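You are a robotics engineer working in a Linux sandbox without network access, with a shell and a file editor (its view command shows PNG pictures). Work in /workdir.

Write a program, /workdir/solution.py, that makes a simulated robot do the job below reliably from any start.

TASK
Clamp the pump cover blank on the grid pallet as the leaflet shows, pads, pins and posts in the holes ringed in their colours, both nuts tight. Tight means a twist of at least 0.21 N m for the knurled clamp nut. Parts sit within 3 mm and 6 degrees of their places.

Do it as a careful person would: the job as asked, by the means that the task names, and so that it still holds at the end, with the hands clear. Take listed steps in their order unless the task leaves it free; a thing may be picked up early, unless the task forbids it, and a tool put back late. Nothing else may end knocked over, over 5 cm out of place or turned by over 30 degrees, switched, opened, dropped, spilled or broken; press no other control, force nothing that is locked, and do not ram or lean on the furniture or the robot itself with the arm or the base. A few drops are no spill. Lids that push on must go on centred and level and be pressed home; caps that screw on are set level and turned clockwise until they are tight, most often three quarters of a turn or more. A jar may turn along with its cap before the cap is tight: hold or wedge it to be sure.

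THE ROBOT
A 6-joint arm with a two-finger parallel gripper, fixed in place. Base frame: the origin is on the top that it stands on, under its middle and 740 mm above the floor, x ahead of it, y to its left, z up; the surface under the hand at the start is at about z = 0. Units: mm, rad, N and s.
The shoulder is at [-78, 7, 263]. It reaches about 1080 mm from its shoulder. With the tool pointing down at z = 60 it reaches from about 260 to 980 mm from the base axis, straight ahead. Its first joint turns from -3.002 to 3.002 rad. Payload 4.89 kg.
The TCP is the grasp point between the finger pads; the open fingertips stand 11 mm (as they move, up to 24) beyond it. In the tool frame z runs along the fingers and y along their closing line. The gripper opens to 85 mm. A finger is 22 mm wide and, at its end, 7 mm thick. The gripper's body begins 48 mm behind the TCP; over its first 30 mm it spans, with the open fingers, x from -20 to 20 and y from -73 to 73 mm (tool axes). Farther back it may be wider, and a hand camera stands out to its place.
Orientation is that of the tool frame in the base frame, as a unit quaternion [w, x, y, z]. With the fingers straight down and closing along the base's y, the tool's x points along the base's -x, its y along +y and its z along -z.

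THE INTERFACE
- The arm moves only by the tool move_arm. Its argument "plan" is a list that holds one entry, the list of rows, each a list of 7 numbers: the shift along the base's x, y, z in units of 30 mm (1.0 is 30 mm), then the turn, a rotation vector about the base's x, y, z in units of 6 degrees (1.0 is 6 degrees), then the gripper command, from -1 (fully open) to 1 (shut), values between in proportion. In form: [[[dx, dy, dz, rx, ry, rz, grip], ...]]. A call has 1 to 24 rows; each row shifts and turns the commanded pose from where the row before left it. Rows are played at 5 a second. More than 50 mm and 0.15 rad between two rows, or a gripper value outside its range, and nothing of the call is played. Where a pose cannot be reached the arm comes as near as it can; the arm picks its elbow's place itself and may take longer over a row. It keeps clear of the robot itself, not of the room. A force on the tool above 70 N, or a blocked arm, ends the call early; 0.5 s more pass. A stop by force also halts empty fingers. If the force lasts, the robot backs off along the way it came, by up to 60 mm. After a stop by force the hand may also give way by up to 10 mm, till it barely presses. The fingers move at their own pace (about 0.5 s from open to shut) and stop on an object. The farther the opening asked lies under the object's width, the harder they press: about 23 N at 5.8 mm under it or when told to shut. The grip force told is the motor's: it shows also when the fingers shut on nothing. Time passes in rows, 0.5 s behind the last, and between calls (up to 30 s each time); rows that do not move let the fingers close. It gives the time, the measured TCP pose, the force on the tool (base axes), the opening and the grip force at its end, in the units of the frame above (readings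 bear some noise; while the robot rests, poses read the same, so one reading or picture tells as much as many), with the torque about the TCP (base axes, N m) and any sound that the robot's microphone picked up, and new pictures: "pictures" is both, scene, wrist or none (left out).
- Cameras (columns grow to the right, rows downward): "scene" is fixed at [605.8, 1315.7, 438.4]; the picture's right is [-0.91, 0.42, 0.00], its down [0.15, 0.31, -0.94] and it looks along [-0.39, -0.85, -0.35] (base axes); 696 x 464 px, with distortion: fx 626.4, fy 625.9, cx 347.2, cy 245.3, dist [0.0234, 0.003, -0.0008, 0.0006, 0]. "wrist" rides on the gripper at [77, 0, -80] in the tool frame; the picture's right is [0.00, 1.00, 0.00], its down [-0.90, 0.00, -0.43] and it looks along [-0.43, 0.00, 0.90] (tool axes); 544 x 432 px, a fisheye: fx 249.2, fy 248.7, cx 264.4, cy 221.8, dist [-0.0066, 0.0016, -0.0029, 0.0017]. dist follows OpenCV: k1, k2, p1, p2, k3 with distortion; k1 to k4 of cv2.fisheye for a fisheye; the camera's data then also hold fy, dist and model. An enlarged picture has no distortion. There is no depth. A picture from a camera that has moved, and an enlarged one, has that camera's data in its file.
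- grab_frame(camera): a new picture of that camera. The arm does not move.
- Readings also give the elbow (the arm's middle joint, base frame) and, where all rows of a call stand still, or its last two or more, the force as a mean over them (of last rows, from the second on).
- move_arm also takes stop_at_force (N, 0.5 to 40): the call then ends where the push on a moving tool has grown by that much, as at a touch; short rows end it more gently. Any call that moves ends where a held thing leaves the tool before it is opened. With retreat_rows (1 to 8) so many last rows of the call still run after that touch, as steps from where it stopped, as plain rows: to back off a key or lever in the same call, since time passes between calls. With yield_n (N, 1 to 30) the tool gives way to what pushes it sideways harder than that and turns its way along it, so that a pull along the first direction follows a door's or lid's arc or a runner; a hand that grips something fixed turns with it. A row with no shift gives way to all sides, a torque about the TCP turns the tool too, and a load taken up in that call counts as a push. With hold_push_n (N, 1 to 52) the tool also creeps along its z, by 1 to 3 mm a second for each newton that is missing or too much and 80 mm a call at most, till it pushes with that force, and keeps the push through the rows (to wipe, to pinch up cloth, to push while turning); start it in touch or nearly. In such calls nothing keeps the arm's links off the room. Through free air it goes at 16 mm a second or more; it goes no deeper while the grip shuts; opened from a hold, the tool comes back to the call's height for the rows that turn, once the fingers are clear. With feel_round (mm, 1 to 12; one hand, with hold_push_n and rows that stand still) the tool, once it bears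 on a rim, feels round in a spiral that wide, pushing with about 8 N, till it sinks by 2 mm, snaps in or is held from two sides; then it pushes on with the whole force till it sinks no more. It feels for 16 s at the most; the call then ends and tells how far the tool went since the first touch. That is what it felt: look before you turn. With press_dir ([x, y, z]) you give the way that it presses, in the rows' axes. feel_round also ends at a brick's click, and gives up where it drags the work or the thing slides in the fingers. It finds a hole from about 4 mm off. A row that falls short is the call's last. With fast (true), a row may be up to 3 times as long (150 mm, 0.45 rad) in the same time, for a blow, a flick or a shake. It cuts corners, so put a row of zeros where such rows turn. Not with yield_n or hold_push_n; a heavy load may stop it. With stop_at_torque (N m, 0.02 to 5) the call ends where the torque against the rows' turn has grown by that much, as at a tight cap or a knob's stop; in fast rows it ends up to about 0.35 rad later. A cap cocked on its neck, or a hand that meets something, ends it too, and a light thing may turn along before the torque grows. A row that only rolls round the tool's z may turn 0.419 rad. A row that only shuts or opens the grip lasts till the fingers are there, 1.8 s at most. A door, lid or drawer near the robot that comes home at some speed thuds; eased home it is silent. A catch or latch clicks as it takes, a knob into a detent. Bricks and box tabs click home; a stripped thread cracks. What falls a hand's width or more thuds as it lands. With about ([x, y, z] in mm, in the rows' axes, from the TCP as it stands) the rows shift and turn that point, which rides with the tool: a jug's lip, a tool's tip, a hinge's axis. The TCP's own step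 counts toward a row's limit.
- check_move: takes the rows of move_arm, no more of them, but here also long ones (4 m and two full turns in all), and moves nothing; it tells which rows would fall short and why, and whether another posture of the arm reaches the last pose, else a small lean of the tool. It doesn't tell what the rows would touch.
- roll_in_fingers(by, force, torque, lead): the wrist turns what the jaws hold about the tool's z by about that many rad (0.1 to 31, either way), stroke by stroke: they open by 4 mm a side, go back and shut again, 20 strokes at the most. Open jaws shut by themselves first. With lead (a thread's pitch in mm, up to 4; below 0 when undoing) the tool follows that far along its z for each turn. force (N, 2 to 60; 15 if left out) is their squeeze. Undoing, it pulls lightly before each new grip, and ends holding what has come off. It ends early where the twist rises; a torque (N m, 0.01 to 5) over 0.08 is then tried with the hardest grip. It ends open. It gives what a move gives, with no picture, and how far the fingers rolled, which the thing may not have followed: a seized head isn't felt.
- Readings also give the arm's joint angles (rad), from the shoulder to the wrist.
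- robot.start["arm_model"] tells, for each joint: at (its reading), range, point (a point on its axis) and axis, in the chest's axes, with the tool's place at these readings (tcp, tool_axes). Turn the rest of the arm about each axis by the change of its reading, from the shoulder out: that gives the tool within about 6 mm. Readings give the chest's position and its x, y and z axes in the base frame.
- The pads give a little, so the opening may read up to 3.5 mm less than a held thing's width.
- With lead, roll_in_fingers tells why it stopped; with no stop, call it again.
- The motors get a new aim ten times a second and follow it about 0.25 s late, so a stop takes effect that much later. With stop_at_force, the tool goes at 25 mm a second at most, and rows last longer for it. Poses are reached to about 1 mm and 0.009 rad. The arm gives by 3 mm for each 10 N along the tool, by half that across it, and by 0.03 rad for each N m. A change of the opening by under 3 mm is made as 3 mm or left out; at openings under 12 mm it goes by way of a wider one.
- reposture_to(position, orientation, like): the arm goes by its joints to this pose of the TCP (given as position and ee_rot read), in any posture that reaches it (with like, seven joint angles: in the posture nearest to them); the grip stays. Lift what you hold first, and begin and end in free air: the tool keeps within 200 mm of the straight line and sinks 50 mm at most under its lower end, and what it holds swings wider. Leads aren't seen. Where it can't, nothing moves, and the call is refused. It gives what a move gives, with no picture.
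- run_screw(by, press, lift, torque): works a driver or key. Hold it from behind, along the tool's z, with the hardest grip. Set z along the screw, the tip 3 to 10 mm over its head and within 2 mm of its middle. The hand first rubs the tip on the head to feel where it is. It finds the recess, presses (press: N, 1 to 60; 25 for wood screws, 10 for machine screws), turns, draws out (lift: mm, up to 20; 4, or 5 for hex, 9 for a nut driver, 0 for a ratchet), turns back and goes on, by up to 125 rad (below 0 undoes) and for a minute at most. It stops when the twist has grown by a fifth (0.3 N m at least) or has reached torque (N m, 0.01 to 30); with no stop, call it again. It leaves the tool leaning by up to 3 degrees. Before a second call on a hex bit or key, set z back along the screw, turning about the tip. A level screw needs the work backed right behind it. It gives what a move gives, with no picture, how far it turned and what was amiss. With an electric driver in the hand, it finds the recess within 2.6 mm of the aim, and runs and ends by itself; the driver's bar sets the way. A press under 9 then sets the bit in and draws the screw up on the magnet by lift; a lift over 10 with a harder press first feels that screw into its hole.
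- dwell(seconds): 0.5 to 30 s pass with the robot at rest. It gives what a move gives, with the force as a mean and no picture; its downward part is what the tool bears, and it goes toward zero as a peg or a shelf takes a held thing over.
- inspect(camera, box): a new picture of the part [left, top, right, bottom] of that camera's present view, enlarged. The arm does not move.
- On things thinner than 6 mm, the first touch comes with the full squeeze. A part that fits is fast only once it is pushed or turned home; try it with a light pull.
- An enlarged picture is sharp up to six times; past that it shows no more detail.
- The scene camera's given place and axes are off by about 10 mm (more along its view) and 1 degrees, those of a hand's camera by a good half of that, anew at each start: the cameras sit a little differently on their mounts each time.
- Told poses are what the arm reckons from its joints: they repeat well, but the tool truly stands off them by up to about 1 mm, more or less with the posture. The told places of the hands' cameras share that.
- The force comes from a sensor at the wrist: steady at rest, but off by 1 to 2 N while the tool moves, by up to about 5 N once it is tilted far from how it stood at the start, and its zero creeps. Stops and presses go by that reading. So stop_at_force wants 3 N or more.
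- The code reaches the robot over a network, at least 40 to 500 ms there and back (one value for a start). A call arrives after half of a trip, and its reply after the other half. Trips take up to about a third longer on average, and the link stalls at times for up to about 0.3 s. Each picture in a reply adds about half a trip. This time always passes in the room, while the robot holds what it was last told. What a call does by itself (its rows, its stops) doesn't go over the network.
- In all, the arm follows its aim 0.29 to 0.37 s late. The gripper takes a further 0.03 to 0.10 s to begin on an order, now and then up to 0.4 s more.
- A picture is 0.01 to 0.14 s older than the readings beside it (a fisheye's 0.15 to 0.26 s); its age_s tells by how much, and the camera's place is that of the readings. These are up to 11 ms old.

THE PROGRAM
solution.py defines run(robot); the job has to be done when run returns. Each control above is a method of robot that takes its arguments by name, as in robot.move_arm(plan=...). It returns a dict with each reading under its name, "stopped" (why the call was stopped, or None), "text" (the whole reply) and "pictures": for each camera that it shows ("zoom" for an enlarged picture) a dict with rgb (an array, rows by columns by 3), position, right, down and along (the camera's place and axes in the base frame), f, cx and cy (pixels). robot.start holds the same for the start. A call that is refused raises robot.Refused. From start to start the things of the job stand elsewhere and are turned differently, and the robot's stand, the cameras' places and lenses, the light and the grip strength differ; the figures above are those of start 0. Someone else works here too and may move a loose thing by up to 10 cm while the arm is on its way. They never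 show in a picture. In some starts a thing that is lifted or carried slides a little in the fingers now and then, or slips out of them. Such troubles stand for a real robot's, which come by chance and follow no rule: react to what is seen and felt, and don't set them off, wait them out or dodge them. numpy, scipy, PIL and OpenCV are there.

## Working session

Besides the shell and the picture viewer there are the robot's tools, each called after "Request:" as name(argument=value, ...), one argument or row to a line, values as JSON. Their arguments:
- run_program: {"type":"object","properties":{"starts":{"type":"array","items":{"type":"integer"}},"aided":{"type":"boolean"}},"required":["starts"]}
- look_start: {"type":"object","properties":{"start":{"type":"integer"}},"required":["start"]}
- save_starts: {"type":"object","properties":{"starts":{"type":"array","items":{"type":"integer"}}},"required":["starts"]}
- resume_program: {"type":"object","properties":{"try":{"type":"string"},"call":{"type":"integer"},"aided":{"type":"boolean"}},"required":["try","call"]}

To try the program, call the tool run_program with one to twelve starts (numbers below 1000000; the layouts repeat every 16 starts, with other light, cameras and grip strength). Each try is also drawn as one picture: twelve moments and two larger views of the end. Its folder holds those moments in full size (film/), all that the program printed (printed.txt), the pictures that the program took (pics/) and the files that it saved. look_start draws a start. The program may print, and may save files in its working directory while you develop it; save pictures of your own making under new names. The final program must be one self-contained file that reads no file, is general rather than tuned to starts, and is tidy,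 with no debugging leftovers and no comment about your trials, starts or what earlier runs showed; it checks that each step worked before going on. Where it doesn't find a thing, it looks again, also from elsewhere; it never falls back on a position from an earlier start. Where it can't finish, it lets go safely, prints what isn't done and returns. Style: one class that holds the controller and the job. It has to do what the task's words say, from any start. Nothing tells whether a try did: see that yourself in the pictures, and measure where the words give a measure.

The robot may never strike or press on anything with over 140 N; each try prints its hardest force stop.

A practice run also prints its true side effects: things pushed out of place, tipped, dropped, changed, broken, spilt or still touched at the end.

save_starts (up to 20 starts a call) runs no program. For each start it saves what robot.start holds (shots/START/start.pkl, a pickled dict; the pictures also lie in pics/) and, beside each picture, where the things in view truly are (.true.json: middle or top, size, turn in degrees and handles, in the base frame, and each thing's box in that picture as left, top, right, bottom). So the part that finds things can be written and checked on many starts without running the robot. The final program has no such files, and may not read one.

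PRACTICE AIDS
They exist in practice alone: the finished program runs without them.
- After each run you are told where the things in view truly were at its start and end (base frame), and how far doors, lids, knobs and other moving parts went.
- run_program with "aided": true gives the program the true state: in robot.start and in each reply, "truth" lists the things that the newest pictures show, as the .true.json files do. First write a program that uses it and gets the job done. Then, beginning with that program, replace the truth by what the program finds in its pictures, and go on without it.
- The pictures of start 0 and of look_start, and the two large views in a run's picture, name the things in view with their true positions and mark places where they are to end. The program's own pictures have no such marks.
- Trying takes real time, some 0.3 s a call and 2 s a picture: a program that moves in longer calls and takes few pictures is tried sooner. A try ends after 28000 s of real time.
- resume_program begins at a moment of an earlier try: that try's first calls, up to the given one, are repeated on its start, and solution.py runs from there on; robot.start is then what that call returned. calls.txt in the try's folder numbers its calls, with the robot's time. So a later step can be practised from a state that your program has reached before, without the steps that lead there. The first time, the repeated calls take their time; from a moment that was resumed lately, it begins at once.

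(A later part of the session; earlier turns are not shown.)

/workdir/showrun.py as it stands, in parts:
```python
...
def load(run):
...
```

Request:
run_program(
  starts=[1,2,3,7,9,11,14,15],
  aided=true,
)

```text
start 1: the program ran to its end; ended at 1035 s after 406 calls; force stops 0; side effects: none; picture: runs/020_start1/film.png
truly, at the start (base frame, mm): rest pad middle [517.0, -271.0, 16.0], turned -83.0 degrees; rest pad middle [569.0, -23.0, 16.0], turned -171.0 degrees; rest pad middle [719.0, -331.0, 16.0], turned 64.0 degrees; locating pin middle [652.0, -276.0, 24.0], turned 10.0 degrees; locating pin middle [610.0, -282.0, 24.0], turned 120.0 degrees; heel post middle [612.0, -72.0, 26.0], turned -6.0 degrees; heel post middle [479.0, -20.0, 26.0], turned 4.0 degrees; pump cover blank middle [197.0, -204.0, 17.0], turned -177.0 degrees; clamp arm middle [139.0, -421.0, 8.0], turned 179.0 degrees; thick washer middle [252.0, -338.0, 5.0], turned -65.0 degrees; clamp arm middle [74.0, -269.0, 8.0], turned 2.0 degrees; thick washer middle [274.0, -280.0, 5.0], turned -162.0 degrees; knurled clamp nut middle [441.0, -323.0, 7.0], turned -91.0 degrees; knurled clamp nut middle [347.0, -25.0, 7.0], turned 178.0 degrees; pallet leaflet middle [481.0, -496.0, 133.0], turned 177.0 degrees; grid pallet middle [450.0, -172.0, 42.0], turned 180.0 degrees
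truly, at the end (base frame, mm): rest pad middle [485.0, -140.0, 22.0], turned -39.0 degrees; rest pad middle [485.0, -210.0, 22.0], turned 64.0 degrees; locating pin middle [415.0, -140.0, 30.0], turned 55.0 degrees; locating pin middle [450.0, -210.0, 30.0], turned 120.0 degrees; heel post middle [555.0, -175.0, 32.0], turned -6.0 degrees; heel post middle [345.0, -175.0, 32.0], turned -10.0 degrees; pump cover blank middle [449.0, -174.0, 55.0], turned 180.0 degrees; clamp arm middle [526.0, -175.0, 58.0], turned 0.0 degrees; thick washer middle [380.0, -175.0, 71.0], turned -34.0 degrees; clamp arm middle [374.0, -174.0, 58.0], turned -180.0 degrees; thick washer middle [520.0, -175.0, 71.0], turned -117.0 degrees; knurled clamp nut middle [520.0, -175.0, 83.0], turned 113.0 degrees; knurled clamp nut middle [380.0, -175.0, 83.0], turned 30.0 degrees; grid pallet middle [450.0, -172.0, 42.0], turned 180.0 degrees; pallet leaflet middle [481.0, -496.0, 133.0], turned 177.0 degrees
The blank is clamped and both nuts are tight.

start 2: the program ran to its end; ended at 812 s after 520 calls; force stops 0; side effects: none; picture: runs/020_start2/film.png
truly, at the start (base frame, mm): rest pad middle [460.0, -61.0, 16.0], turned -27.0 degrees; rest pad middle [725.0, -31.0, 16.0], turned 10.0 degrees; rest pad middle [654.0, -299.0, 16.0], turned -55.0 degrees; locating pin middle [514.0, -268.0, 24.0], turned 97.0 degrees; locating pin middle [598.0, -258.0, 24.0], turned -98.0 degrees; heel post middle [757.0, -273.0, 9.0], turned -13.0 degrees; heel post middle [806.0, -72.0, 26.0], turned 84.0 degrees; pump cover blank middle [270.0, -90.0, 17.0], turned -145.0 degrees; clamp arm middle [304.0, -316.0, 8.0], turned -159.0 degrees; thick washer middle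 [147.0, -437.0, 5.0], turned -24.0 degrees; clamp arm middle [166.0, -122.0, 8.0], turned -85.0 degrees; thick washer middle [294.0, -231.0, 5.0], turned -166.0 degrees; knurled clamp nut middle [552.0, -316.0, 7.0], turned -69.0 degrees; knurled clamp nut middle [195.0, -271.0, 7.0], turned 156.0 degrees; pallet leaflet middle [543.0, -476.0, 133.0], turned 178.0 degrees
truly, at the end (base frame, mm): rest pad middle [535.0, -139.0, 22.0], turned -24.0 degrees; locating pin middle [501.0, -209.0, 30.0], turned 98.0 degrees; locating pin middle [465.0, -139.0, 30.0], turned -37.0 degrees; heel post middle [395.0, -175.0, 32.0], turned 126.0 degrees; heel post middle [605.0, -173.0, 32.0], turned 84.0 degrees; pump cover blank middle [500.0, -174.0, 55.0], turned -180.0 degrees; clamp arm middle [577.0, -174.0, 58.0], turned 0.0 degrees; thick washer middle [431.0, -174.0, 71.0], turned 21.0 degrees; clamp arm middle [425.0, -174.0, 58.0], turned -180.0 degrees; thick washer middle [570.0, -173.0, 71.0], turned -145.0 degrees; knurled clamp nut middle [570.0, -174.0, 90.0], turned -45.0 degrees; knurled clamp nut middle [195.0, -271.0, 7.0], turned 156.0 degrees; grid pallet middle [500.0, -171.0, 42.0], turned -180.0 degrees; pin holder middle [793.0, -210.0, 9.0], turned 162.0 degrees; pallet leaflet middle [543.0, -476.0, 133.0], turned 178.0 degrees
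Setback with the post: a move ended early: stopped in row 8: the held thing left the tool; the commanded pose is now the measured one.
Setback with the nut: a move ended early: stopped in row 3: the held thing left the tool; the commanded pose is now the measured one.
Setback with the nut: a move ended early: stopped in row 4: the held thing left the tool; the commanded pose is now the measured one.
Setback with the nut: a move ended early: stopped in row 4: the held thing left the tool; the commanded pose is now the measured one.
Setback with the nut: a move ended early: stopped in row 4: the held thing left the tool; the commanded pose is now the measured one.
Setback with the nut: a move ended early: stopped in row 4: the held thing left the tool; the commanded pose is now the measured one.
Setback with the nut: a move ended early: stopped in row 4: the held thing left the tool; the commanded pose is now the measured one.
Setback with the nut: a move ended early: stopped in row 4: the held thing left the tool; the commanded pose is now the measured one.
Setback with the nut: a move ended early: stopped in row 4: the held thing left the tool; the commanded pose is now the measured one.
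Stopped: the nut could not be mounted. Not mounted: nut, nut.

start 3: the program ran to its end; ended at 956 s after 393 calls; force stops 0; side effects: none; picture: runs/020_start3/film.png
truly, at the start (base frame, mm): rest pad middle [720.0, -79.0, 16.0], turned 41.0 degrees; rest pad middle [608.0, -340.0, 16.0], turned 40.0 degrees; rest pad middle [766.0, -128.0, 16.0], turned 3.0 degrees; locating pin middle [562.0, -320.0, 24.0], turned 89.0 degrees; locating pin middle [828.0, -148.0, 24.0], turned -34.0 degrees; heel post middle [907.0, -245.0, 26.0], turned -44.0 degrees; heel post middle [658.0, -354.0, 26.0], turned -173.0 degrees; pump cover blank middle [235.0, -236.0, 17.0], turned -155.0 degrees; clamp arm middle [168.0, -485.0, 8.0], turned -129.0 degrees; thick washer middle [522.0, -359.0, 5.0], turned -141.0 degrees; clamp arm middle [108.0, -244.0, 8.0], turned -54.0 degrees; thick washer middle [431.0, -126.0, 5.0], turned 103.0 degrees; knurled clamp nut middle [329.0, -255.0, 7.0], turned -98.0 degrees; knurled clamp nut middle [377.0, -91.0, 7.0], turned -16.0 degrees; grid pallet middle [500.0, -222.0, 42.0], turned 180.0 degrees; pin holder middle [760.0, -250.0, 9.0], turned 180.0 degrees
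truly, at the end (base frame, mm): rest pad middle [535.0, -190.0, 22.0], turned 25.0 degrees; locating pin middle [500.0, -260.0, 30.0], turned 89.0 degrees; locating pin middle [465.0, -189.0, 30.0], turned -4.0 degrees; heel post middle [395.0, -224.0, 32.0], turned -75.0 degrees; heel post middle [605.0, -225.0, 32.0], turned -173.0 degrees; pump cover blank middle [500.0, -224.0, 55.0], turned 180.0 degrees; clamp arm middle [575.0, -225.0, 58.0], turned 0.0 degrees; thick washer middle [570.0, -224.0, 71.0], turned -126.0 degrees; clamp arm middle [424.0, -224.0, 58.0], turned -180.0 degrees; thick washer middle [430.0, -224.0, 71.0], turned 88.0 degrees; knurled clamp nut middle [570.0, -225.0, 83.0], turned 119.0 degrees; knurled clamp nut middle [430.0, -225.0, 83.0], turned -158.0 degrees; grid pallet middle [500.0, -222.0, 42.0], turned 180.0 degrees; pallet leaflet middle [502.0, -529.0, 133.0], turned -173.0 degrees
Setback with the nut: the nut does not go home.
The blank is clamped and both nuts are tight.

start 7: the program ran to its end; ended at 1093 s after 362 calls; force stops 0; side effects: none; picture: runs/020_start7/film.png
truly, at the start (base frame, mm): rest pad middle [737.0, -157.0, 16.0], turned -45.0 degrees; rest pad middle [600.0, -361.0, 16.0], turned -59.0 degrees; rest pad middle [693.0, -135.0, 16.0], turned -168.0 degrees; locating pin middle [486.0, -323.0, 24.0], turned 91.0 degrees; locating pin middle [587.0, -310.0, 24.0], turned 115.0 degrees; heel post middle [795.0, -163.0, 26.0], turned 149.0 degrees; heel post middle [645.0, -179.0, 26.0], turned 21.0 degrees; pump cover blank middle [210.0, -141.0, 17.0], turned 164.0 degrees; clamp arm middle [76.0, -262.0, 8.0], turned -65.0 degrees; thick washer middle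 [464.0, -365.0, 5.0], turned 173.0 degrees; clamp arm middle [146.0, -458.0, 8.0], turned 102.0 degrees; thick washer middle [307.0, -338.0, 5.0], turned 99.0 degrees; knurled clamp nut middle [256.0, -247.0, 7.0], turned 178.0 degrees; knurled clamp nut middle [195.0, -350.0, 7.0], turned -168.0 degrees; grid pallet middle [450.0, -222.0, 42.0], turned 180.0 degrees; pin holder middle [710.0, -250.0, 9.0], turned 180.0 degrees
truly, at the end (base frame, mm): rest pad middle [415.0, -224.0, 22.0], turned -135.0 degrees; rest pad middle [485.0, -189.0, 22.0], turned 177.0 degrees; locating pin middle [450.0, -260.0, 30.0], turned 91.0 degrees; locating pin middle [415.0, -190.0, 30.0], turned 177.0 degrees; heel post middle [345.0, -225.0, 32.0], turned 134.0 degrees; heel post middle [555.0, -224.0, 32.0], turned 9.0 degrees; pump cover blank middle [450.0, -225.0, 55.0], turned 180.0 degrees; clamp arm middle [374.0, -224.0, 58.0], turned -180.0 degrees; thick washer middle [380.0, -224.0, 71.0], turned 172.0 degrees; clamp arm middle [526.0, -224.0, 58.0], turned 0.0 degrees; thick washer middle [520.0, -224.0, 71.0], turned 129.0 degrees; knurled clamp nut middle [520.0, -224.0, 83.0], turned 148.0 degrees; knurled clamp nut middle [380.0, -224.0, 83.0], turned 57.0 degrees; grid pallet middle [450.0, -221.0, 42.0], turned -180.0 degrees; pallet leaflet middle [443.0, -554.0, 133.0], turned -176.0 degrees
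Setback with the post: a move ended early: stopped in row 6: the held thing left the tool; the commanded pose is now the measured one.
The blank is clamped and both nuts are tight.

start 9: the program ran to its end; ended at 978 s after 382 calls; force stops 0; side effects: none; picture: runs/020_start9/film.png
truly, at the start (base frame, mm): rest pad middle [786.0, 248.0, 16.0], turned -4.0 degrees; rest pad middle [579.0, 64.0, 16.0], turned 155.0 degrees; rest pad middle [481.0, 28.0, 16.0], turned 20.0 degrees; locating pin middle [528.0, 74.0, 24.0], turned 63.0 degrees; locating pin middle [651.0, 89.0, 24.0], turned 114.0 degrees; heel post middle [403.0, 293.0, 26.0], turned 84.0 degrees; heel post middle [707.0, 316.0, 26.0], turned 168.0 degrees; pump cover blank middle [251.0, -115.0, 17.0], turned -136.0 degrees; clamp arm middle [374.0, -267.0, 8.0], turned -169.0 degrees; thick washer middle [366.0, -125.0, 5.0], turned -167.0 degrees; clamp arm middle [171.0, -240.0, 8.0], turned -45.0 degrees; thick washer middle [559.0, -2.0, 5.0], turned 119.0 degrees; knurled clamp nut middle [239.0, -239.0, 7.0], turned -31.0 degrees; knurled clamp nut middle [389.0, -82.0, 7.0], turned 140.0 degrees; pallet leaflet middle [624.0, -133.0, 133.0], turned -135.0 degrees
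truly, at the end (base frame, mm): rest pad middle [381.0, 64.0, 22.0], turned 41.0 degrees; rest pad middle [406.0, 139.0, 22.0], turned 170.0 degrees; rest pad middle [455.0, 89.0, 22.0], turned 8.0 degrees; locating pin middle [431.0, 64.0, 30.0], turned 63.0 degrees; locating pin middle [356.0, 89.0, 30.0], turned 36.0 degrees; heel post middle [480.0, 163.0, 32.0], turned 129.0 degrees; heel post middle [332.0, 15.0, 32.0], turned 153.0 degrees; pump cover blank middle [405.0, 89.0, 55.0], turned -135.0 degrees; clamp arm middle [459.0, 143.0, 58.0], turned 46.0 degrees; thick washer middle [357.0, 40.0, 71.0], turned -137.0 degrees; clamp arm middle [352.0, 35.0, 58.0], turned -135.0 degrees; thick washer middle [455.0, 139.0, 71.0], turned 134.0 degrees; knurled clamp nut middle [356.0, 39.0, 83.0], turned -127.0 degrees; knurled clamp nut middle [455.0, 139.0, 83.0], turned 25.0 degrees; grid pallet middle [404.0, 91.0, 42.0], turned -135.0 degrees; pallet leaflet middle [624.0, -133.0, 133.0], turned -135.0 degrees
Setback with the arm: a move ended early: stopped in row 4: the held thing left the tool; the commanded pose is now the measured one.
The blank is clamped and both nuts are tight.

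start 11: the program ran to its end; ended at 1153 s after 405 calls; force stops 0; side effects: none; picture: runs/020_start11/film.png
truly, at the start (base frame, mm): rest pad middle [886.0, -241.0, 16.0], turned -86.0 degrees; rest pad middle [578.0, 13.0, 16.0], turned 143.0 degrees; rest pad middle [729.0, -397.0, 16.0], turned -179.0 degrees; locating pin middle [781.0, -333.0, 24.0], turned 139.0 degrees; locating pin middle [636.0, -265.0, 24.0], turned -86.0 degrees; heel post middle [691.0, -37.0, 26.0], turned -142.0 degrees; heel post middle [286.0, -226.0, 26.0], turned 175.0 degrees; pump cover blank middle [232.0, -124.0, 17.0], turned -139.0 degrees; clamp arm middle [212.0, -280.0, 8.0], turned 88.0 degrees; thick washer middle [589.0, -292.0, 5.0], turned -131.0 degrees; clamp arm middle [81.0, -263.0, 8.0], turned -87.0 degrees; thick washer middle [449.0, -281.0, 5.0], turned 26.0 degrees; knurled clamp nut middle [198.0, -422.0, 7.0], turned 15.0 degrees; knurled clamp nut middle [133.0, -269.0, 7.0], turned -79.0 degrees; grid pallet middle [500.0, -172.0, 42.0], turned 180.0 degrees; pallet leaflet middle [473.0, -479.0, 133.0], turned 178.0 degrees
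truly, at the end (base frame, mm): rest pad middle [535.0, -139.0, 22.0], turned -164.0 degrees; locating pin middle [465.0, -139.0, 30.0], turned -160.0 degrees; locating pin middle [500.0, -209.0, 30.0], turned -86.0 degrees; heel post middle [605.0, -174.0, 32.0], turned -135.0 degrees; heel post middle [395.0, -174.0, 32.0], turned -140.0 degrees; pump cover blank middle [501.0, -175.0, 55.0], turned -180.0 degrees; clamp arm middle [576.0, -174.0, 58.0], turned 0.0 degrees; thick washer middle [430.0, -174.0, 71.0], turned -131.0 degrees; clamp arm middle [424.0, -174.0, 58.0], turned -180.0 degrees; thick washer middle [570.0, -175.0, 71.0], turned 42.0 degrees; knurled clamp nut middle [570.0, -174.0, 83.0], turned -34.0 degrees; knurled clamp nut middle [430.0, -174.0, 83.0], turned -45.0 degrees; grid pallet middle [500.0, -171.0, 42.0], turned 180.0 degrees; pallet leaflet middle [473.0, -479.0, 133.0], turned 178.0 degrees
The blank is clamped and both nuts are tight.

start 14: the program ran to its end; ended at 999 s after 335 calls; force stops 0; side effects: none; picture: runs/020_start14/film.png
truly, at the start (base frame, mm): rest pad middle [465.0, -72.0, 16.0], turned 62.0 degrees; rest pad middle [477.0, -132.0, 16.0], turned -11.0 degrees; rest pad middle [832.0, -176.0, 16.0], turned -38.0 degrees; locating pin middle [752.0, -105.0, 24.0], turned -151.0 degrees; locating pin middle [568.0, -397.0, 24.0], turned 163.0 degrees; heel post middle [594.0, -303.0, 26.0], turned 162.0 degrees; heel post middle [602.0, -123.0, 26.0], turned 126.0 degrees; pump cover blank middle [219.0, -192.0, 17.0], turned 178.0 degrees; clamp arm middle [236.0, -298.0, 8.0], turned -89.0 degrees; thick washer middle [389.0, -356.0, 5.0], turned -104.0 degrees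; clamp arm middle [7.0, -280.0, 8.0], turned 137.0 degrees; thick washer middle [537.0, -344.0, 5.0], turned 68.0 degrees; knurled clamp nut middle [130.0, -346.0, 7.0], turned 11.0 degrees; knurled clamp nut middle [224.0, -422.0, 7.0], turned 4.0 degrees; grid pallet middle [450.0, -222.0, 42.0], turned 180.0 degrees; pin holder middle [710.0, -250.0, 9.0], turned 180.0 degrees
truly, at the end (base frame, mm): rest pad middle [485.0, -190.0, 22.0], turned 62.0 degrees; rest pad middle [485.0, -259.0, 22.0], turned -26.0 degrees; locating pin middle [415.0, -190.0, 30.0], turned -121.0 degrees; locating pin middle [450.0, -259.0, 30.0], turned 163.0 degrees; heel post middle [555.0, -224.0, 32.0], turned 162.0 degrees; heel post middle [345.0, -224.0, 32.0], turned 111.0 degrees; pump cover blank middle [450.0, -224.0, 55.0], turned -179.0 degrees; clamp arm middle [525.0, -224.0, 58.0], turned 0.0 degrees; thick washer middle [380.0, -224.0, 71.0], turned -89.0 degrees; clamp arm middle [374.0, -225.0, 58.0], turned -180.0 degrees; thick washer middle [520.0, -224.0, 71.0], turned 69.0 degrees; knurled clamp nut middle [380.0, -224.0, 83.0], turned -48.0 degrees; knurled clamp nut middle [520.0, -224.0, 83.0], turned -122.0 degrees; grid pallet middle [450.0, -221.0, 42.0], turned -180.0 degrees; pin holder middle [710.0, -250.0, 9.0], turned 180.0 degrees; pallet leaflet middle [485.0, -544.0, 133.0], turned 178.0 degrees
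The blank is clamped and both nuts are tight.

start 15: the program ran to its end; ended at 928 s after 372 calls; force stops 0; side effects: none; picture: runs/020_start15/film.png
truly, at the start (base frame, mm): rest pad middle [569.0, 208.0, 16.0], turned -85.0 degrees; rest pad middle [503.0, 173.0, 16.0], turned 29.0 degrees; rest pad middle [358.0, 447.0, 16.0], turned -99.0 degrees; locating pin middle [484.0, 506.0, 24.0], turned 126.0 degrees; locating pin middle [438.0, 439.0, 24.0], turned 177.0 degrees; heel post middle [548.0, 605.0, 26.0], turned 131.0 degrees; heel post middle [411.0, 367.0, 26.0], turned -63.0 degrees; pump cover blank middle [194.0, 115.0, 17.0], turned -129.0 degrees; clamp arm middle [373.0, 25.0, 8.0], turned 89.0 degrees; thick washer middle [634.0, 243.0, 5.0], turned 81.0 degrees; clamp arm middle [282.0, -32.0, 8.0], turned 116.0 degrees; thick washer middle [442.0, 80.0, 5.0], turned 10.0 degrees; knurled clamp nut middle [264.0, -196.0, 7.0], turned -60.0 degrees; knurled clamp nut middle [257.0, 237.0, 7.0], turned 131.0 degrees; pallet leaflet middle [612.0, -7.0, 133.0], turned -128.0 degrees; grid pallet middle [404.0, 232.0, 42.0], turned -135.0 degrees
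truly, at the end (base frame, mm): rest pad middle [406.0, 279.0, 22.0], turned -115.0 degrees; rest pad middle [456.0, 230.0, 22.0], turned 44.0 degrees; rest pad middle [381.0, 205.0, 22.0], turned -130.0 degrees; locating pin middle [357.0, 230.0, 30.0], turned -174.0 degrees; locating pin middle [431.0, 205.0, 30.0], turned 147.0 degrees; heel post middle [332.0, 156.0, 32.0], turned 115.0 degrees; heel post middle [480.0, 304.0, 32.0], turned -78.0 degrees; pump cover blank middle [406.0, 230.0, 55.0], turned -135.0 degrees; clamp arm middle [460.0, 283.0, 58.0], turned 45.0 degrees; thick washer middle [455.0, 279.0, 71.0], turned 98.0 degrees; clamp arm middle [352.0, 176.0, 58.0], turned -135.0 degrees; thick washer middle [356.0, 181.0, 71.0], turned 27.0 degrees; knurled clamp nut middle [357.0, 181.0, 83.0], turned -152.0 degrees; knurled clamp nut middle [456.0, 280.0, 83.0], turned -33.0 degrees; grid pallet middle [404.0, 232.0, 42.0], turned -135.0 degrees; pallet leaflet middle [612.0, -7.0, 133.0], turned -128.0 degrees
Setback with the arm: the fingers did not get the arm.
The blank is clamped and both nuts are tight.
```

```bash
cd /workdir; sed -n '/mount nut/,$p' runs/020_start2/trace.txt | cut -c1-175 | head -46; echo; sed -n '/mount nut/,$p' runs/020_start3/trace.txt | cut -c1-175 | head -50
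```

```text
[ 333    574s  531r] mount nut 
[ 338    581s  536r]   fit nut pic65 m=0.92 moved [ 0.18 -0.07  0.03] [ 0.  0. -0.] err [ 0.54 -0.51  1.28] tilt 0
[ 340    586s  539r]   touch False left [0. 0. 0.] F [0.5, 0.6, 0.8] w 41.5 
[ 341    588s  541r]   shut w 29.6 lean 0.0 at [ 552.25 -316.9    26.71]
[ 345    592s  546r]   grip [0. 0. 0.] [0. 0. 0.] err [ 2.16 -1.07  2.72] tilt 2
[ 345    592s  546r]   fit pallet pic66 m=0.90 moved [ 0.03  0.12 -0.01] [-0.    0.   -0.01] err [ 0.76 -0.3   0.32] tilt 0
[ 347    596s  550r]   touch True left [-0.14 -0.28 14.01] F [0.7, 0.3, 1.8] w 29.2 e
[ 348    601s  567r]   feel [-0.2  0.2 -0.4] stopped in row 5: it sank and bears again, or is held from two sides; the commanded pose is now the measured one
[ 349    601s  568r]   grip [0. 0. 0.] [0. 0. 0.] err [ 1.01 -0.68  1.93] tilt 0
[ 350    603s  572r]   TEXT [ 570.41 -175.44  127.09] 0.0 ['stopped in row 3: the held thing left the tool; the commanded pose is now the measured one']
[ 350    603s  572r]   !! lower_onto RuntimeError('a move ended early: stopped in row 3: the held thing left the tool; the commanded pose is now the measured one')
[ 350    603s  572r] recover nut 
[ 351    605s  573r]   examine_seat nut 
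[ 354    608s  575r]     fit pallet pic68 m=0.86 moved [-0.01  0.13 -0.01] [0.  0.  0.1] err [ 0.74 -0.18  0.31] tilt 0
[ 363    616s  581r]     fit nut pic71 m=0.79 moved [ 0.27 -0.16  5.82] [-1.46 -0.19  0.03] err [ 1.01 -0.06  0.13] tilt 0
[ 363    616s  581r]     fit nut pic71 m=0.83 moved [0.59 0.   2.51] [-1.19 -1.54  0.02] err [1.14 0.06 0.81] tilt 0
[ 363    616s  581r]     fit nut pic71 m=0.82 moved [ 0.69 -0.04 -1.25] [-1.16 -1.93  0.01] err [1.18 0.02 1.05] tilt 0
[ 363    616s  581r]   search  
[ 363    616s  581r] mount nut 
[ 368    623s  585r]   fit nut pic72 m=0.82 moved [-0.12 -0.13  0.53] [-0.45  1.29 -0.03] err [ 1.2  -0.    1.35] tilt 0
[ 370    629s  587r]   touch False left [0. 0. 0.] F [0.3, 0.1, 1.1] w 42.2 
[ 371    631s  591r]   shut w 28.9 lean 2.0 at [ 570.31 -174.23  109.68]
[ 374    633s  597r]   TEXT [ 570.61 -175.54  133.79] 0.0 ['stopped in row 4: the held thing left the tool; the commanded pose is now the measured one']
[ 374    633s  597r]   !! lower_onto RuntimeError('a move ended early: stopped in row 4: the held thing left the tool; the commanded pose is now the measured one')
[ 374    633s  597r] recover nut 
[ 375    635s  597r]   examine_seat nut 
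[ 378    638s  600r]     fit pallet pic73 m=0.87 moved [ 0.08 -0.07 -0.01] [-0.    0.    0.03] err [ 0.82 -0.25  0.3 ] tilt 0
[ 387    646s  607r]     fit nut pic76 m=0.76 moved [ 0.15 -0.27  5.98] [-2.47  0.87  0.01] err [ 1.11 -0.06  0.27] tilt 0
[ 387    646s  607r]     fit nut pic76 m=0.81 moved [ 0.36 -0.13  2.76] [-1.31 -0.31  0.01] err [ 1.16 -0.09  1.06] tilt 0
[ 387    646s  607r]     fit nut pic76 m=0.83 moved [ 0.45 -0.05 -1.01] [-0.66 -0.73 -0.  ] err [ 1.18 -0.1   1.29] tilt 0
[ 387    646s  607r]   search  
[ 387    646s  607r] mount nut 
[ 392    653s  613r]   fit nut pic77 m=0.83 moved [-0.15 -0.09  0.13] [-0.42  0.9  -0.02] err [ 1.16 -0.13  1.42] tilt 0
[ 394    659s  616r]   touch False left [0. 0. 0.] F [0.6, -0.5, 0.9] w 42.2 
[ 395    660s  621r]   shut w 28.9 lean 1.0 at [ 571.11 -175.13  110.08]
[ 398    663s  627r]   TEXT [ 570.81 -175.54  133.99] 0.0 ['stopped in row 4: the held thing left the tool; the commanded pose is now the measured one']
[ 398    663s  627r]   !! lower_onto RuntimeError('a move ended early: stopped in row 4: the held thing left the tool; the commanded pose is now the measured one')
[ 398    663s  627r] recover nut 
[ 399    665s  629r]   examine_seat nut 
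[ 402    667s  631r]     fit pallet pic78 m=0.87 moved [-0.13  0.09 -0.01] [0.   0.   0.02] err [ 0.69 -0.16  0.29] tilt 0
[ 411    676s  639r]     fit nut pic81 m=0.72 moved [ 0.18 -0.01  5.92] [-1.39  1.37  0.01] err [1.09 0.15 0.2 ] tilt 0
[ 411    676s  639r]     fit nut pic81 m=0.86 moved [ 0.6  -0.01  3.39] [-1.08 -0.86  0.02] err [1.19 0.12 1.68] tilt 0
[ 411    676s  639r]     fit nut pic81 m=0.86 moved [ 0.62  0.05 -0.43] [-0.93 -0.93 -0.01] err [1.2  0.15 1.85] tilt 0
[ 411    676s  639r]   search  
[ 411    676s  639r] mount nut 
[ 416    683s  644r]   fit nut pic82 m=0.87 moved [-0.17  0.   -0.2 ] [ 0.04  0.76 -0.01] err [1.14 0.14 1.66] tilt 0

[ 288    499s  473r] mount nut 
[ 293    505s  478r]   fit nut pic58 m=0.86 moved [-0.33 -0.01  0.07] [ 0. -0. -0.] err [0.05 0.61 1.31] tilt 0
[ 295    510s  482r]   touch False left [0. 0. 0.] F [0.4, 0.7, 0.0] w 42.4 
[ 296    512s  484r]   shut w 29.6 lean 0.0 at [ 329.46 -254.45   27.69]
[ 300    517s  491r]   grip [0. 0. 0.] [0. 0. 0.] err [-0.34  0.02  1.53] tilt 1
[ 300    517s  491r]   fit pallet pic59 m=0.83 moved [ 0.29 -0.12  0.01] [ 0.   -0.   -0.03] err [-0.46 -0.02  0.31] tilt 0
[ 302    521s  496r]   touch True left [ 0.76  0.11 12.98] F [0.6, -0.4, 0.9] w 29.6 e
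[ 304    525s  509r]   tighten
[ 305    589s  635r]     TEXT [ 570.1  -225.1   107.85] 44.1 ['fingers rolled: 17.279']
[ 306    660s  770r]     TEXT [ 570.29 -224.8   105.27] 44.1 ['fingers rolled: 14.713', 'stopped: the twist at the wrist rose to the torque asked for']
[ 306    660s  770r]     z [ 570.29 -224.8   105.27] ['fingers rolled: 14.713', 'stopped: the twist at the wrist rose to the torque asked for']
[ 310    664s  775r]   fit nut pic60 m=0.92 moved [ 0.47 -0.04 -0.18] [0.07 0.03 0.  ] err [ 0.03 -0.15  1.13] tilt 0
[ 310    664s  775r] mount nut 
[ 315    672s  780r]   fit nut pic61 m=0.91 moved [ 0.15 -0.26 -0.  ] [ 0.  0. -0.] err [-0.31 -0.76  1.23] tilt 0
[ 317    677s  782r]   touch False left [0. 0. 0.] F [0.1, 0.1, 0.2] w 42.0 
[ 318    679s  784r]   shut w 30.0 lean 0.0 at [377.79 -91.15  27.48]
[ 322    683s  789r]   grip [0. 0. 0.] [0. 0. 0.] err [-0.69  0.21  2.17] tilt 1
[ 322    683s  789r]   fit pallet pic62 m=0.82 moved [-0.21  0.26 -0.  ] [-0.    0.    0.03] err [-0.67  0.24  0.31] tilt 0
[ 324    687s  793r]   touch True left [ 0.61 -0.11 14.02] F [0.7, -0.1, 0.4] w 30.0 e
[ 325    692s  810r]   feel [-0.2   0.   -0.37] stopped in row 5: it sank and bears again, or is held from two sides; the commanded pose is now the measured one
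[ 326    692s  812r]   grip [0. 0. 0.] [0. 0. 0.] err [-0.54 -0.05  1.91] tilt 0
[ 330    695s  817r]   grip [0. 0. 0.] [0. 0. 0.] err [-0.71 -0.02  2.47] tilt 0
[ 330    695s  817r]   fit pallet pic64 m=0.83 moved [ 0.1  -0.04 -0.  ] [-0.    0.    0.01] err [-0.56  0.2   0.31] tilt 0
[ 332    698s  822r]   touch True left [ 0.41  0.45 14.14] F [0.1, -0.2, 0.3] w 30.0 e
[ 333    703s  835r]   feel [-0.1  -0.1  -0.39] stopped in row 5: it sank and bears again, or is held from two sides; the commanded pose is now the measured one
[ 334    703s  836r]   grip [0. 0. 0.] [0. 0. 0.] err [-0.79  0.3   2.11] tilt 0
[ 338    706s  841r]   grip [0. 0. 0.] [0. 0. 0.] err [-0.91  0.11  3.17] tilt 0
[ 338    706s  841r]   fit pallet pic66 m=0.82 moved [-0.17  0.05  0.  ] [-0.    0.    0.02] err [-0.74  0.25  0.31] tilt 0
[ 340    710s  845r]   touch True left [ 0.29  0.1  14.33] F [0.2, -0.2, 1.3] w 30.0 e
[ 341    716s  865r]   feel [-0.11  0.11 -0.38] stopped in row 5: it sank and bears again, or is held from two sides; the commanded pose is now the measured one
[ 342    716s  866r]   grip [0. 0. 0.] [0. 0. 0.] err [-0.82  0.36  2.22] tilt 0
[ 343    717s  869r]   !! lower_onto RuntimeError('the nut does not go home')
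[ 343    717s  869r] recover nut 
[ 344    718s  870r]   set_aside
[ 347    721s  874r]     grip [0. 0. 0.] [0. 0. 0.] err [-0.81  0.8   2.9 ] tilt 1
[ 349    725s  877r]     touch True left [ 0.29  0.2  11.72] F [0.7, -0.4, 1.0] w 30.0 e
[ 352    730s  880r]   search  
[ 352    730s  880r] mount nut 
[ 357    735s  884r]   fit nut pic69 m=0.88 moved [ 0.51 -0.37 -0.02] [ 0.  0. -0.] err [-0.28 -0.13  1.23] tilt 0
[ 359    740s  887r]   touch False left [0. 0. 0.] F [0.5, -0.2, -0.2] w 42.0 
[ 360    742s  888r]   shut w 30.0 lean 0.0 at [ 500.01 -355.05   27.13]
[ 364    747s  893r]   grip [0. 0. 0.] [0. 0. 0.] err [-1.16 -0.55  1.46] tilt 1
[ 364    747s  893r]   fit pallet pic70 m=0.82 moved [-0.01 -0.16  0.01] [-0.   -0.   -0.01] err [-0.75  0.09  0.32] tilt 0
[ 366    750s  898r]   touch True left [ 0.59 -0.34 13.34] F [0.0, 0.4, 0.7] w 30.0 e
[ 368    754s  912r]   tighten
[ 369    817s 1030r]     TEXT [ 431.83 -224.81  106.14] 44.7 ['fingers rolled: 16.232']
[ 370    879s 1133r]     TEXT [ 430.11 -224.69  103.33] 44.7 ['fingers rolled: 15.708']
[ 371    902s 1182r]     TEXT [ 430.02 -224.69  103.25] 45.1 ['fingers rolled: 0.454', 'stopped: the twist at the wrist rose to the torque asked for']
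[ 371    902s 1182r]     z [ 430.02 -224.69  103.25] ['fingers rolled: 0.454', 'stopped: the twist at the wrist rose to the torque asked for']
[ 375    907s 1186r]   fit nut pic71 m=0.89 moved [ 0.74 -0.1  -0.17] [0.06 0.05 0.  ] err [0.02 0.01 1.15] tilt 0
```

```bash
cd /workdir && for s in 2 7 9; do grep -m1 -B2 -A16 "TEXT.*held thing left" runs/020_start$s/trace.txt | cut -c1-150; echo; done; python3 - <<'E'
import pickle
log=pickle.load(open('/workdir/runs/020_start9/log.pkl','rb'))
print([t for t in log[-1]['truth'] if 'arm' in t['name'] or 'nut' in t['name']])
E
```

```text
[ 221    375s  329r]   touch False left [0. 0. 0.] F [0.5, -0.1, 0.0] w 30.3 
[ 222    377s  332r]   shut w 17.7 lean 36.0 at [721.56 -66.38  26.6 ]
[ 225    380s  335r]   TEXT [ 668.78 -117.04  118.24] 0.0 ['stopped in row 8: the held thing left the tool; the commanded pose is now the measured one
[ 225    380s  335r]   !! lower_onto RuntimeError('a move ended early: stopped in row 8: the held thing left the tool; the commanded pose is now the m
[ 225    380s  335r] recover post 
[ 226    382s  336r]   search  
[ 229    386s  342r]     examine post 
[ 238    397s  356r]       add post [653.58   8.85   8.89] err [ 0.58 -0.15 -0.11] tilt 90
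[ 238    397s  356r] mount post 
[ 244    412s  366r]   fit post pic50 m=0.86 moved [0.86 0.7  0.16] [ 0.01 -0.   -0.08] err [1.42 0.58 0.06] tilt 90
[ 246    417s  369r]   touch False left [0. 0. 0.] F [-0.2, -1.2, 0.7] w 29.9 
[ 247    419s  370r]   shut w 18.0 lean 36.0 at [641.56  -6.69  26.95]
[ 252    431s  386r]   grip [0. 0. 0.] [0. 0. 0.] err [ 1.03  0.03 -0.34] tilt 1
[ 252    431s  386r]   fit pallet pic51 m=0.90 moved [-0.18 -0.34  0.01] [ 0.   -0.    0.04] err [ 0.75 -0.54  0.34] tilt 0
[ 254    436s  392r]   touch True left [-1.    0.12  4.95] F [0.5, 0.1, 0.7] w 18.0 e
[ 258    440s  397r]   fit post pic52 m=0.84 moved [-0.2  -0.61 -0.07] [-0.01  0.03 -0.  ] err [ 0.56 -1.14 -0.23] tilt 0
[ 258    440s  397r] mount arm 
[ 263    449s  408r]   fit arm pic53 m=0.87 moved [-0.06  0.24  0.01] [-0.    0.    0.08] err [ 0.36 -1.34 -0.01] tilt 0
[ 263    449s  408r]   fit arm pic53 m=0.34 moved [-0.24  0.17 -0.01] [0.   0.   0.07] err [ 0.17 -1.41 -0.03] tilt 0

[ 180    405s  323r]   touch False left [0. 0. 0.] F [0.3, -0.5, 1.2] w 30.4 
[ 181    407s  325r]   shut w 17.9 lean 0.0 at [ 645.55 -179.09   48.28]
[ 184    412s  329r]   TEXT [ 606.47 -202.39  132.69] 0.0 ['stopped in row 6: the held thing left the tool; the commanded pose is now the measured one
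[ 184    412s  329r]   !! lower_onto RuntimeError('a move ended early: stopped in row 6: the held thing left the tool; the commanded pose is now the m
[ 184    412s  329r] recover post 
[ 185    414s  330r]   search  
[ 188    418s  337r]     add post [ 644.23 -180.41   25.74] err [ 0.23 -0.41 -0.26] tilt 0
[ 188    418s  337r] mount post 
[ 193    431s  346r]   fit post pic40 m=0.86 moved [-0.05  0.27 -0.  ] [-0.  0.  0.] err [ 0.18 -0.14 -0.26] tilt 0
[ 195    438s  349r]   touch False left [0. 0. 0.] F [0.5, 0.0, 1.2] w 30.1 
[ 196    440s  351r]   shut w 17.9 lean 0.0 at [ 644.15 -180.29   47.28]
[ 200    446s  358r]   grip [0. 0. 0.] [0. 0. 0.] err [ 0.99 -0.08 -0.5 ] tilt 0
[ 200    446s  358r]   fit pallet pic41 m=0.85 moved [-0.    0.16  0.  ] [ 0.   -0.   -0.02] err [ 0.49 -0.13  0.22] tilt 0
[ 202    452s  365r]   touch True left [-0.12 -0.14  5.81] F [0.7, -0.6, 1.5] w 17.9 
[ 206    459s  372r]   fit post pic42 m=0.89 moved [ 0.1  -0.03  0.01] [ 0.07  0.07 -0.  ] err [ 0.61 -0.3  -0.26] tilt 0
[ 206    459s  372r] mount post 
[ 211    468s  379r]   fit post pic43 m=0.88 moved [-0.36 -0.02 -0.  ] [-0.  0. -0.] err [ 0.86 -0.12 -0.27] tilt 0
[ 213    475s  383r]   touch False left [0. 0. 0.] F [0.6, 0.1, 1.2] w 29.6 
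[ 214    478s  386r]   shut w 17.6 lean 0.0 at [ 795.33 -163.2    47.46]

[ 239    447s  409r]   shut w 21.8 lean 11.0 at [ 189.1  -259.2    28.73]
[ 240    448s  410r]   set_aside
[ 242    449s  412r]     TEXT [ 201.13 -290.84  102.36] 0.0 ['stopped in row 4: the held thing left the tool; the commanded pose is now the measured o
[ 242    449s  412r]     !! set_aside RuntimeError('a move ended early: stopped in row 4: the held thing left the tool; the commanded pose is now the 
[ 242    449s  412r] recover arm 
[ 243    451s  413r]   search  
[ 246    457s  419r]     add arm [ 172.58 -254.22    8.01] err [-0.42  0.78  0.01] tilt 0
[ 246    457s  419r] mount arm 
[ 251    470s  428r]   fit arm pic49 m=0.70 moved [ 0.02  0.2  -0.03] [ 0.   -0.   -0.32] err [-0.39  0.99 -0.02] tilt 0
[ 251    470s  428r]   fit arm pic49 m=0.26 moved [-0.33 -0.07  0.01] [ 0.   0.  -0.3] err [-0.75  0.71  0.01] tilt 0
[ 251    470s  428r]   fit arm pic49 m=0.26 moved [ 0.13  1.3  -0.01] [-0.    0.   -1.06] err [-0.29 -1.91 -0.01] tilt 0
[ 251    470s  428r]   fit arm pic49 m=0.22 moved [ 0.6   0.29 -0.  ] [-0.    0.   -0.31] err [ 0.19 -2.92  0.  ] tilt 0
[ 251    470s  428r]   fit arm pic49 m=0.76 moved [ 0.14 -3.7  -0.03] [-0.    0.   -0.19] err [-0.28  1.08 -0.02] tilt 0
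[ 253    475s  431r]   touch False left [0. 0. 0.] F [-1.0, 0.3, 0.5] w 44.0 
[ 254    477s  433r]   shut w 21.8 lean 0.0 at [ 186.84 -271.88   26.78]
[ 255    479s  435r]   set_aside
[ 259    487s  445r]     grip [0. 0. 0.] [0. 0. 0.] err [-0.32 -1.24 -0.46] tilt 0
[ 261    491s  449r]     touch True left [ 0.47 -1.12  9.32] F [-0.8, 0.0, -1.9] w 21.8 
[ 269    502s  458r]   fit arm pic51 m=0.82 moved [ 0.37  1.52 -0.01] [-0.    0.    0.31] err [ 0.37 -0.07 -0.01] tilt 0

[{'name': 'clamp arm', 'centre': [459.0, 143.0, 58.0], 'size': [80.0, 22.0, 16.0], 'yaw': 46.0, 'tilt': 0, 'foot_top_z': [50.0, 66.0]}, {'name': 'clamp arm', 'centre': [352.0, 35.0, 58.0], 'size': [80.0, 22.0, 16.0], 'yaw': -135.0, 'tilt': 0, 'foot_top_z': [50.0, 66.0]}, {'name': 'knurled clamp nut', 'centre': [357.0, 39.0, 83.0], 'size': [29.0, 29.0, 14.0], 'yaw': -120.0, 'tilt': 0, 'foot_top_z': [76.0, 90.0]}, {'name': 'knurled clamp nut', 'centre': [455.0, 139.0, 83.0], 'size': [29.0, 29.0, 14.0], 'yaw': 25.0, 'tilt': 0, 'foot_top_z': [76.0, 90.0]}]
```

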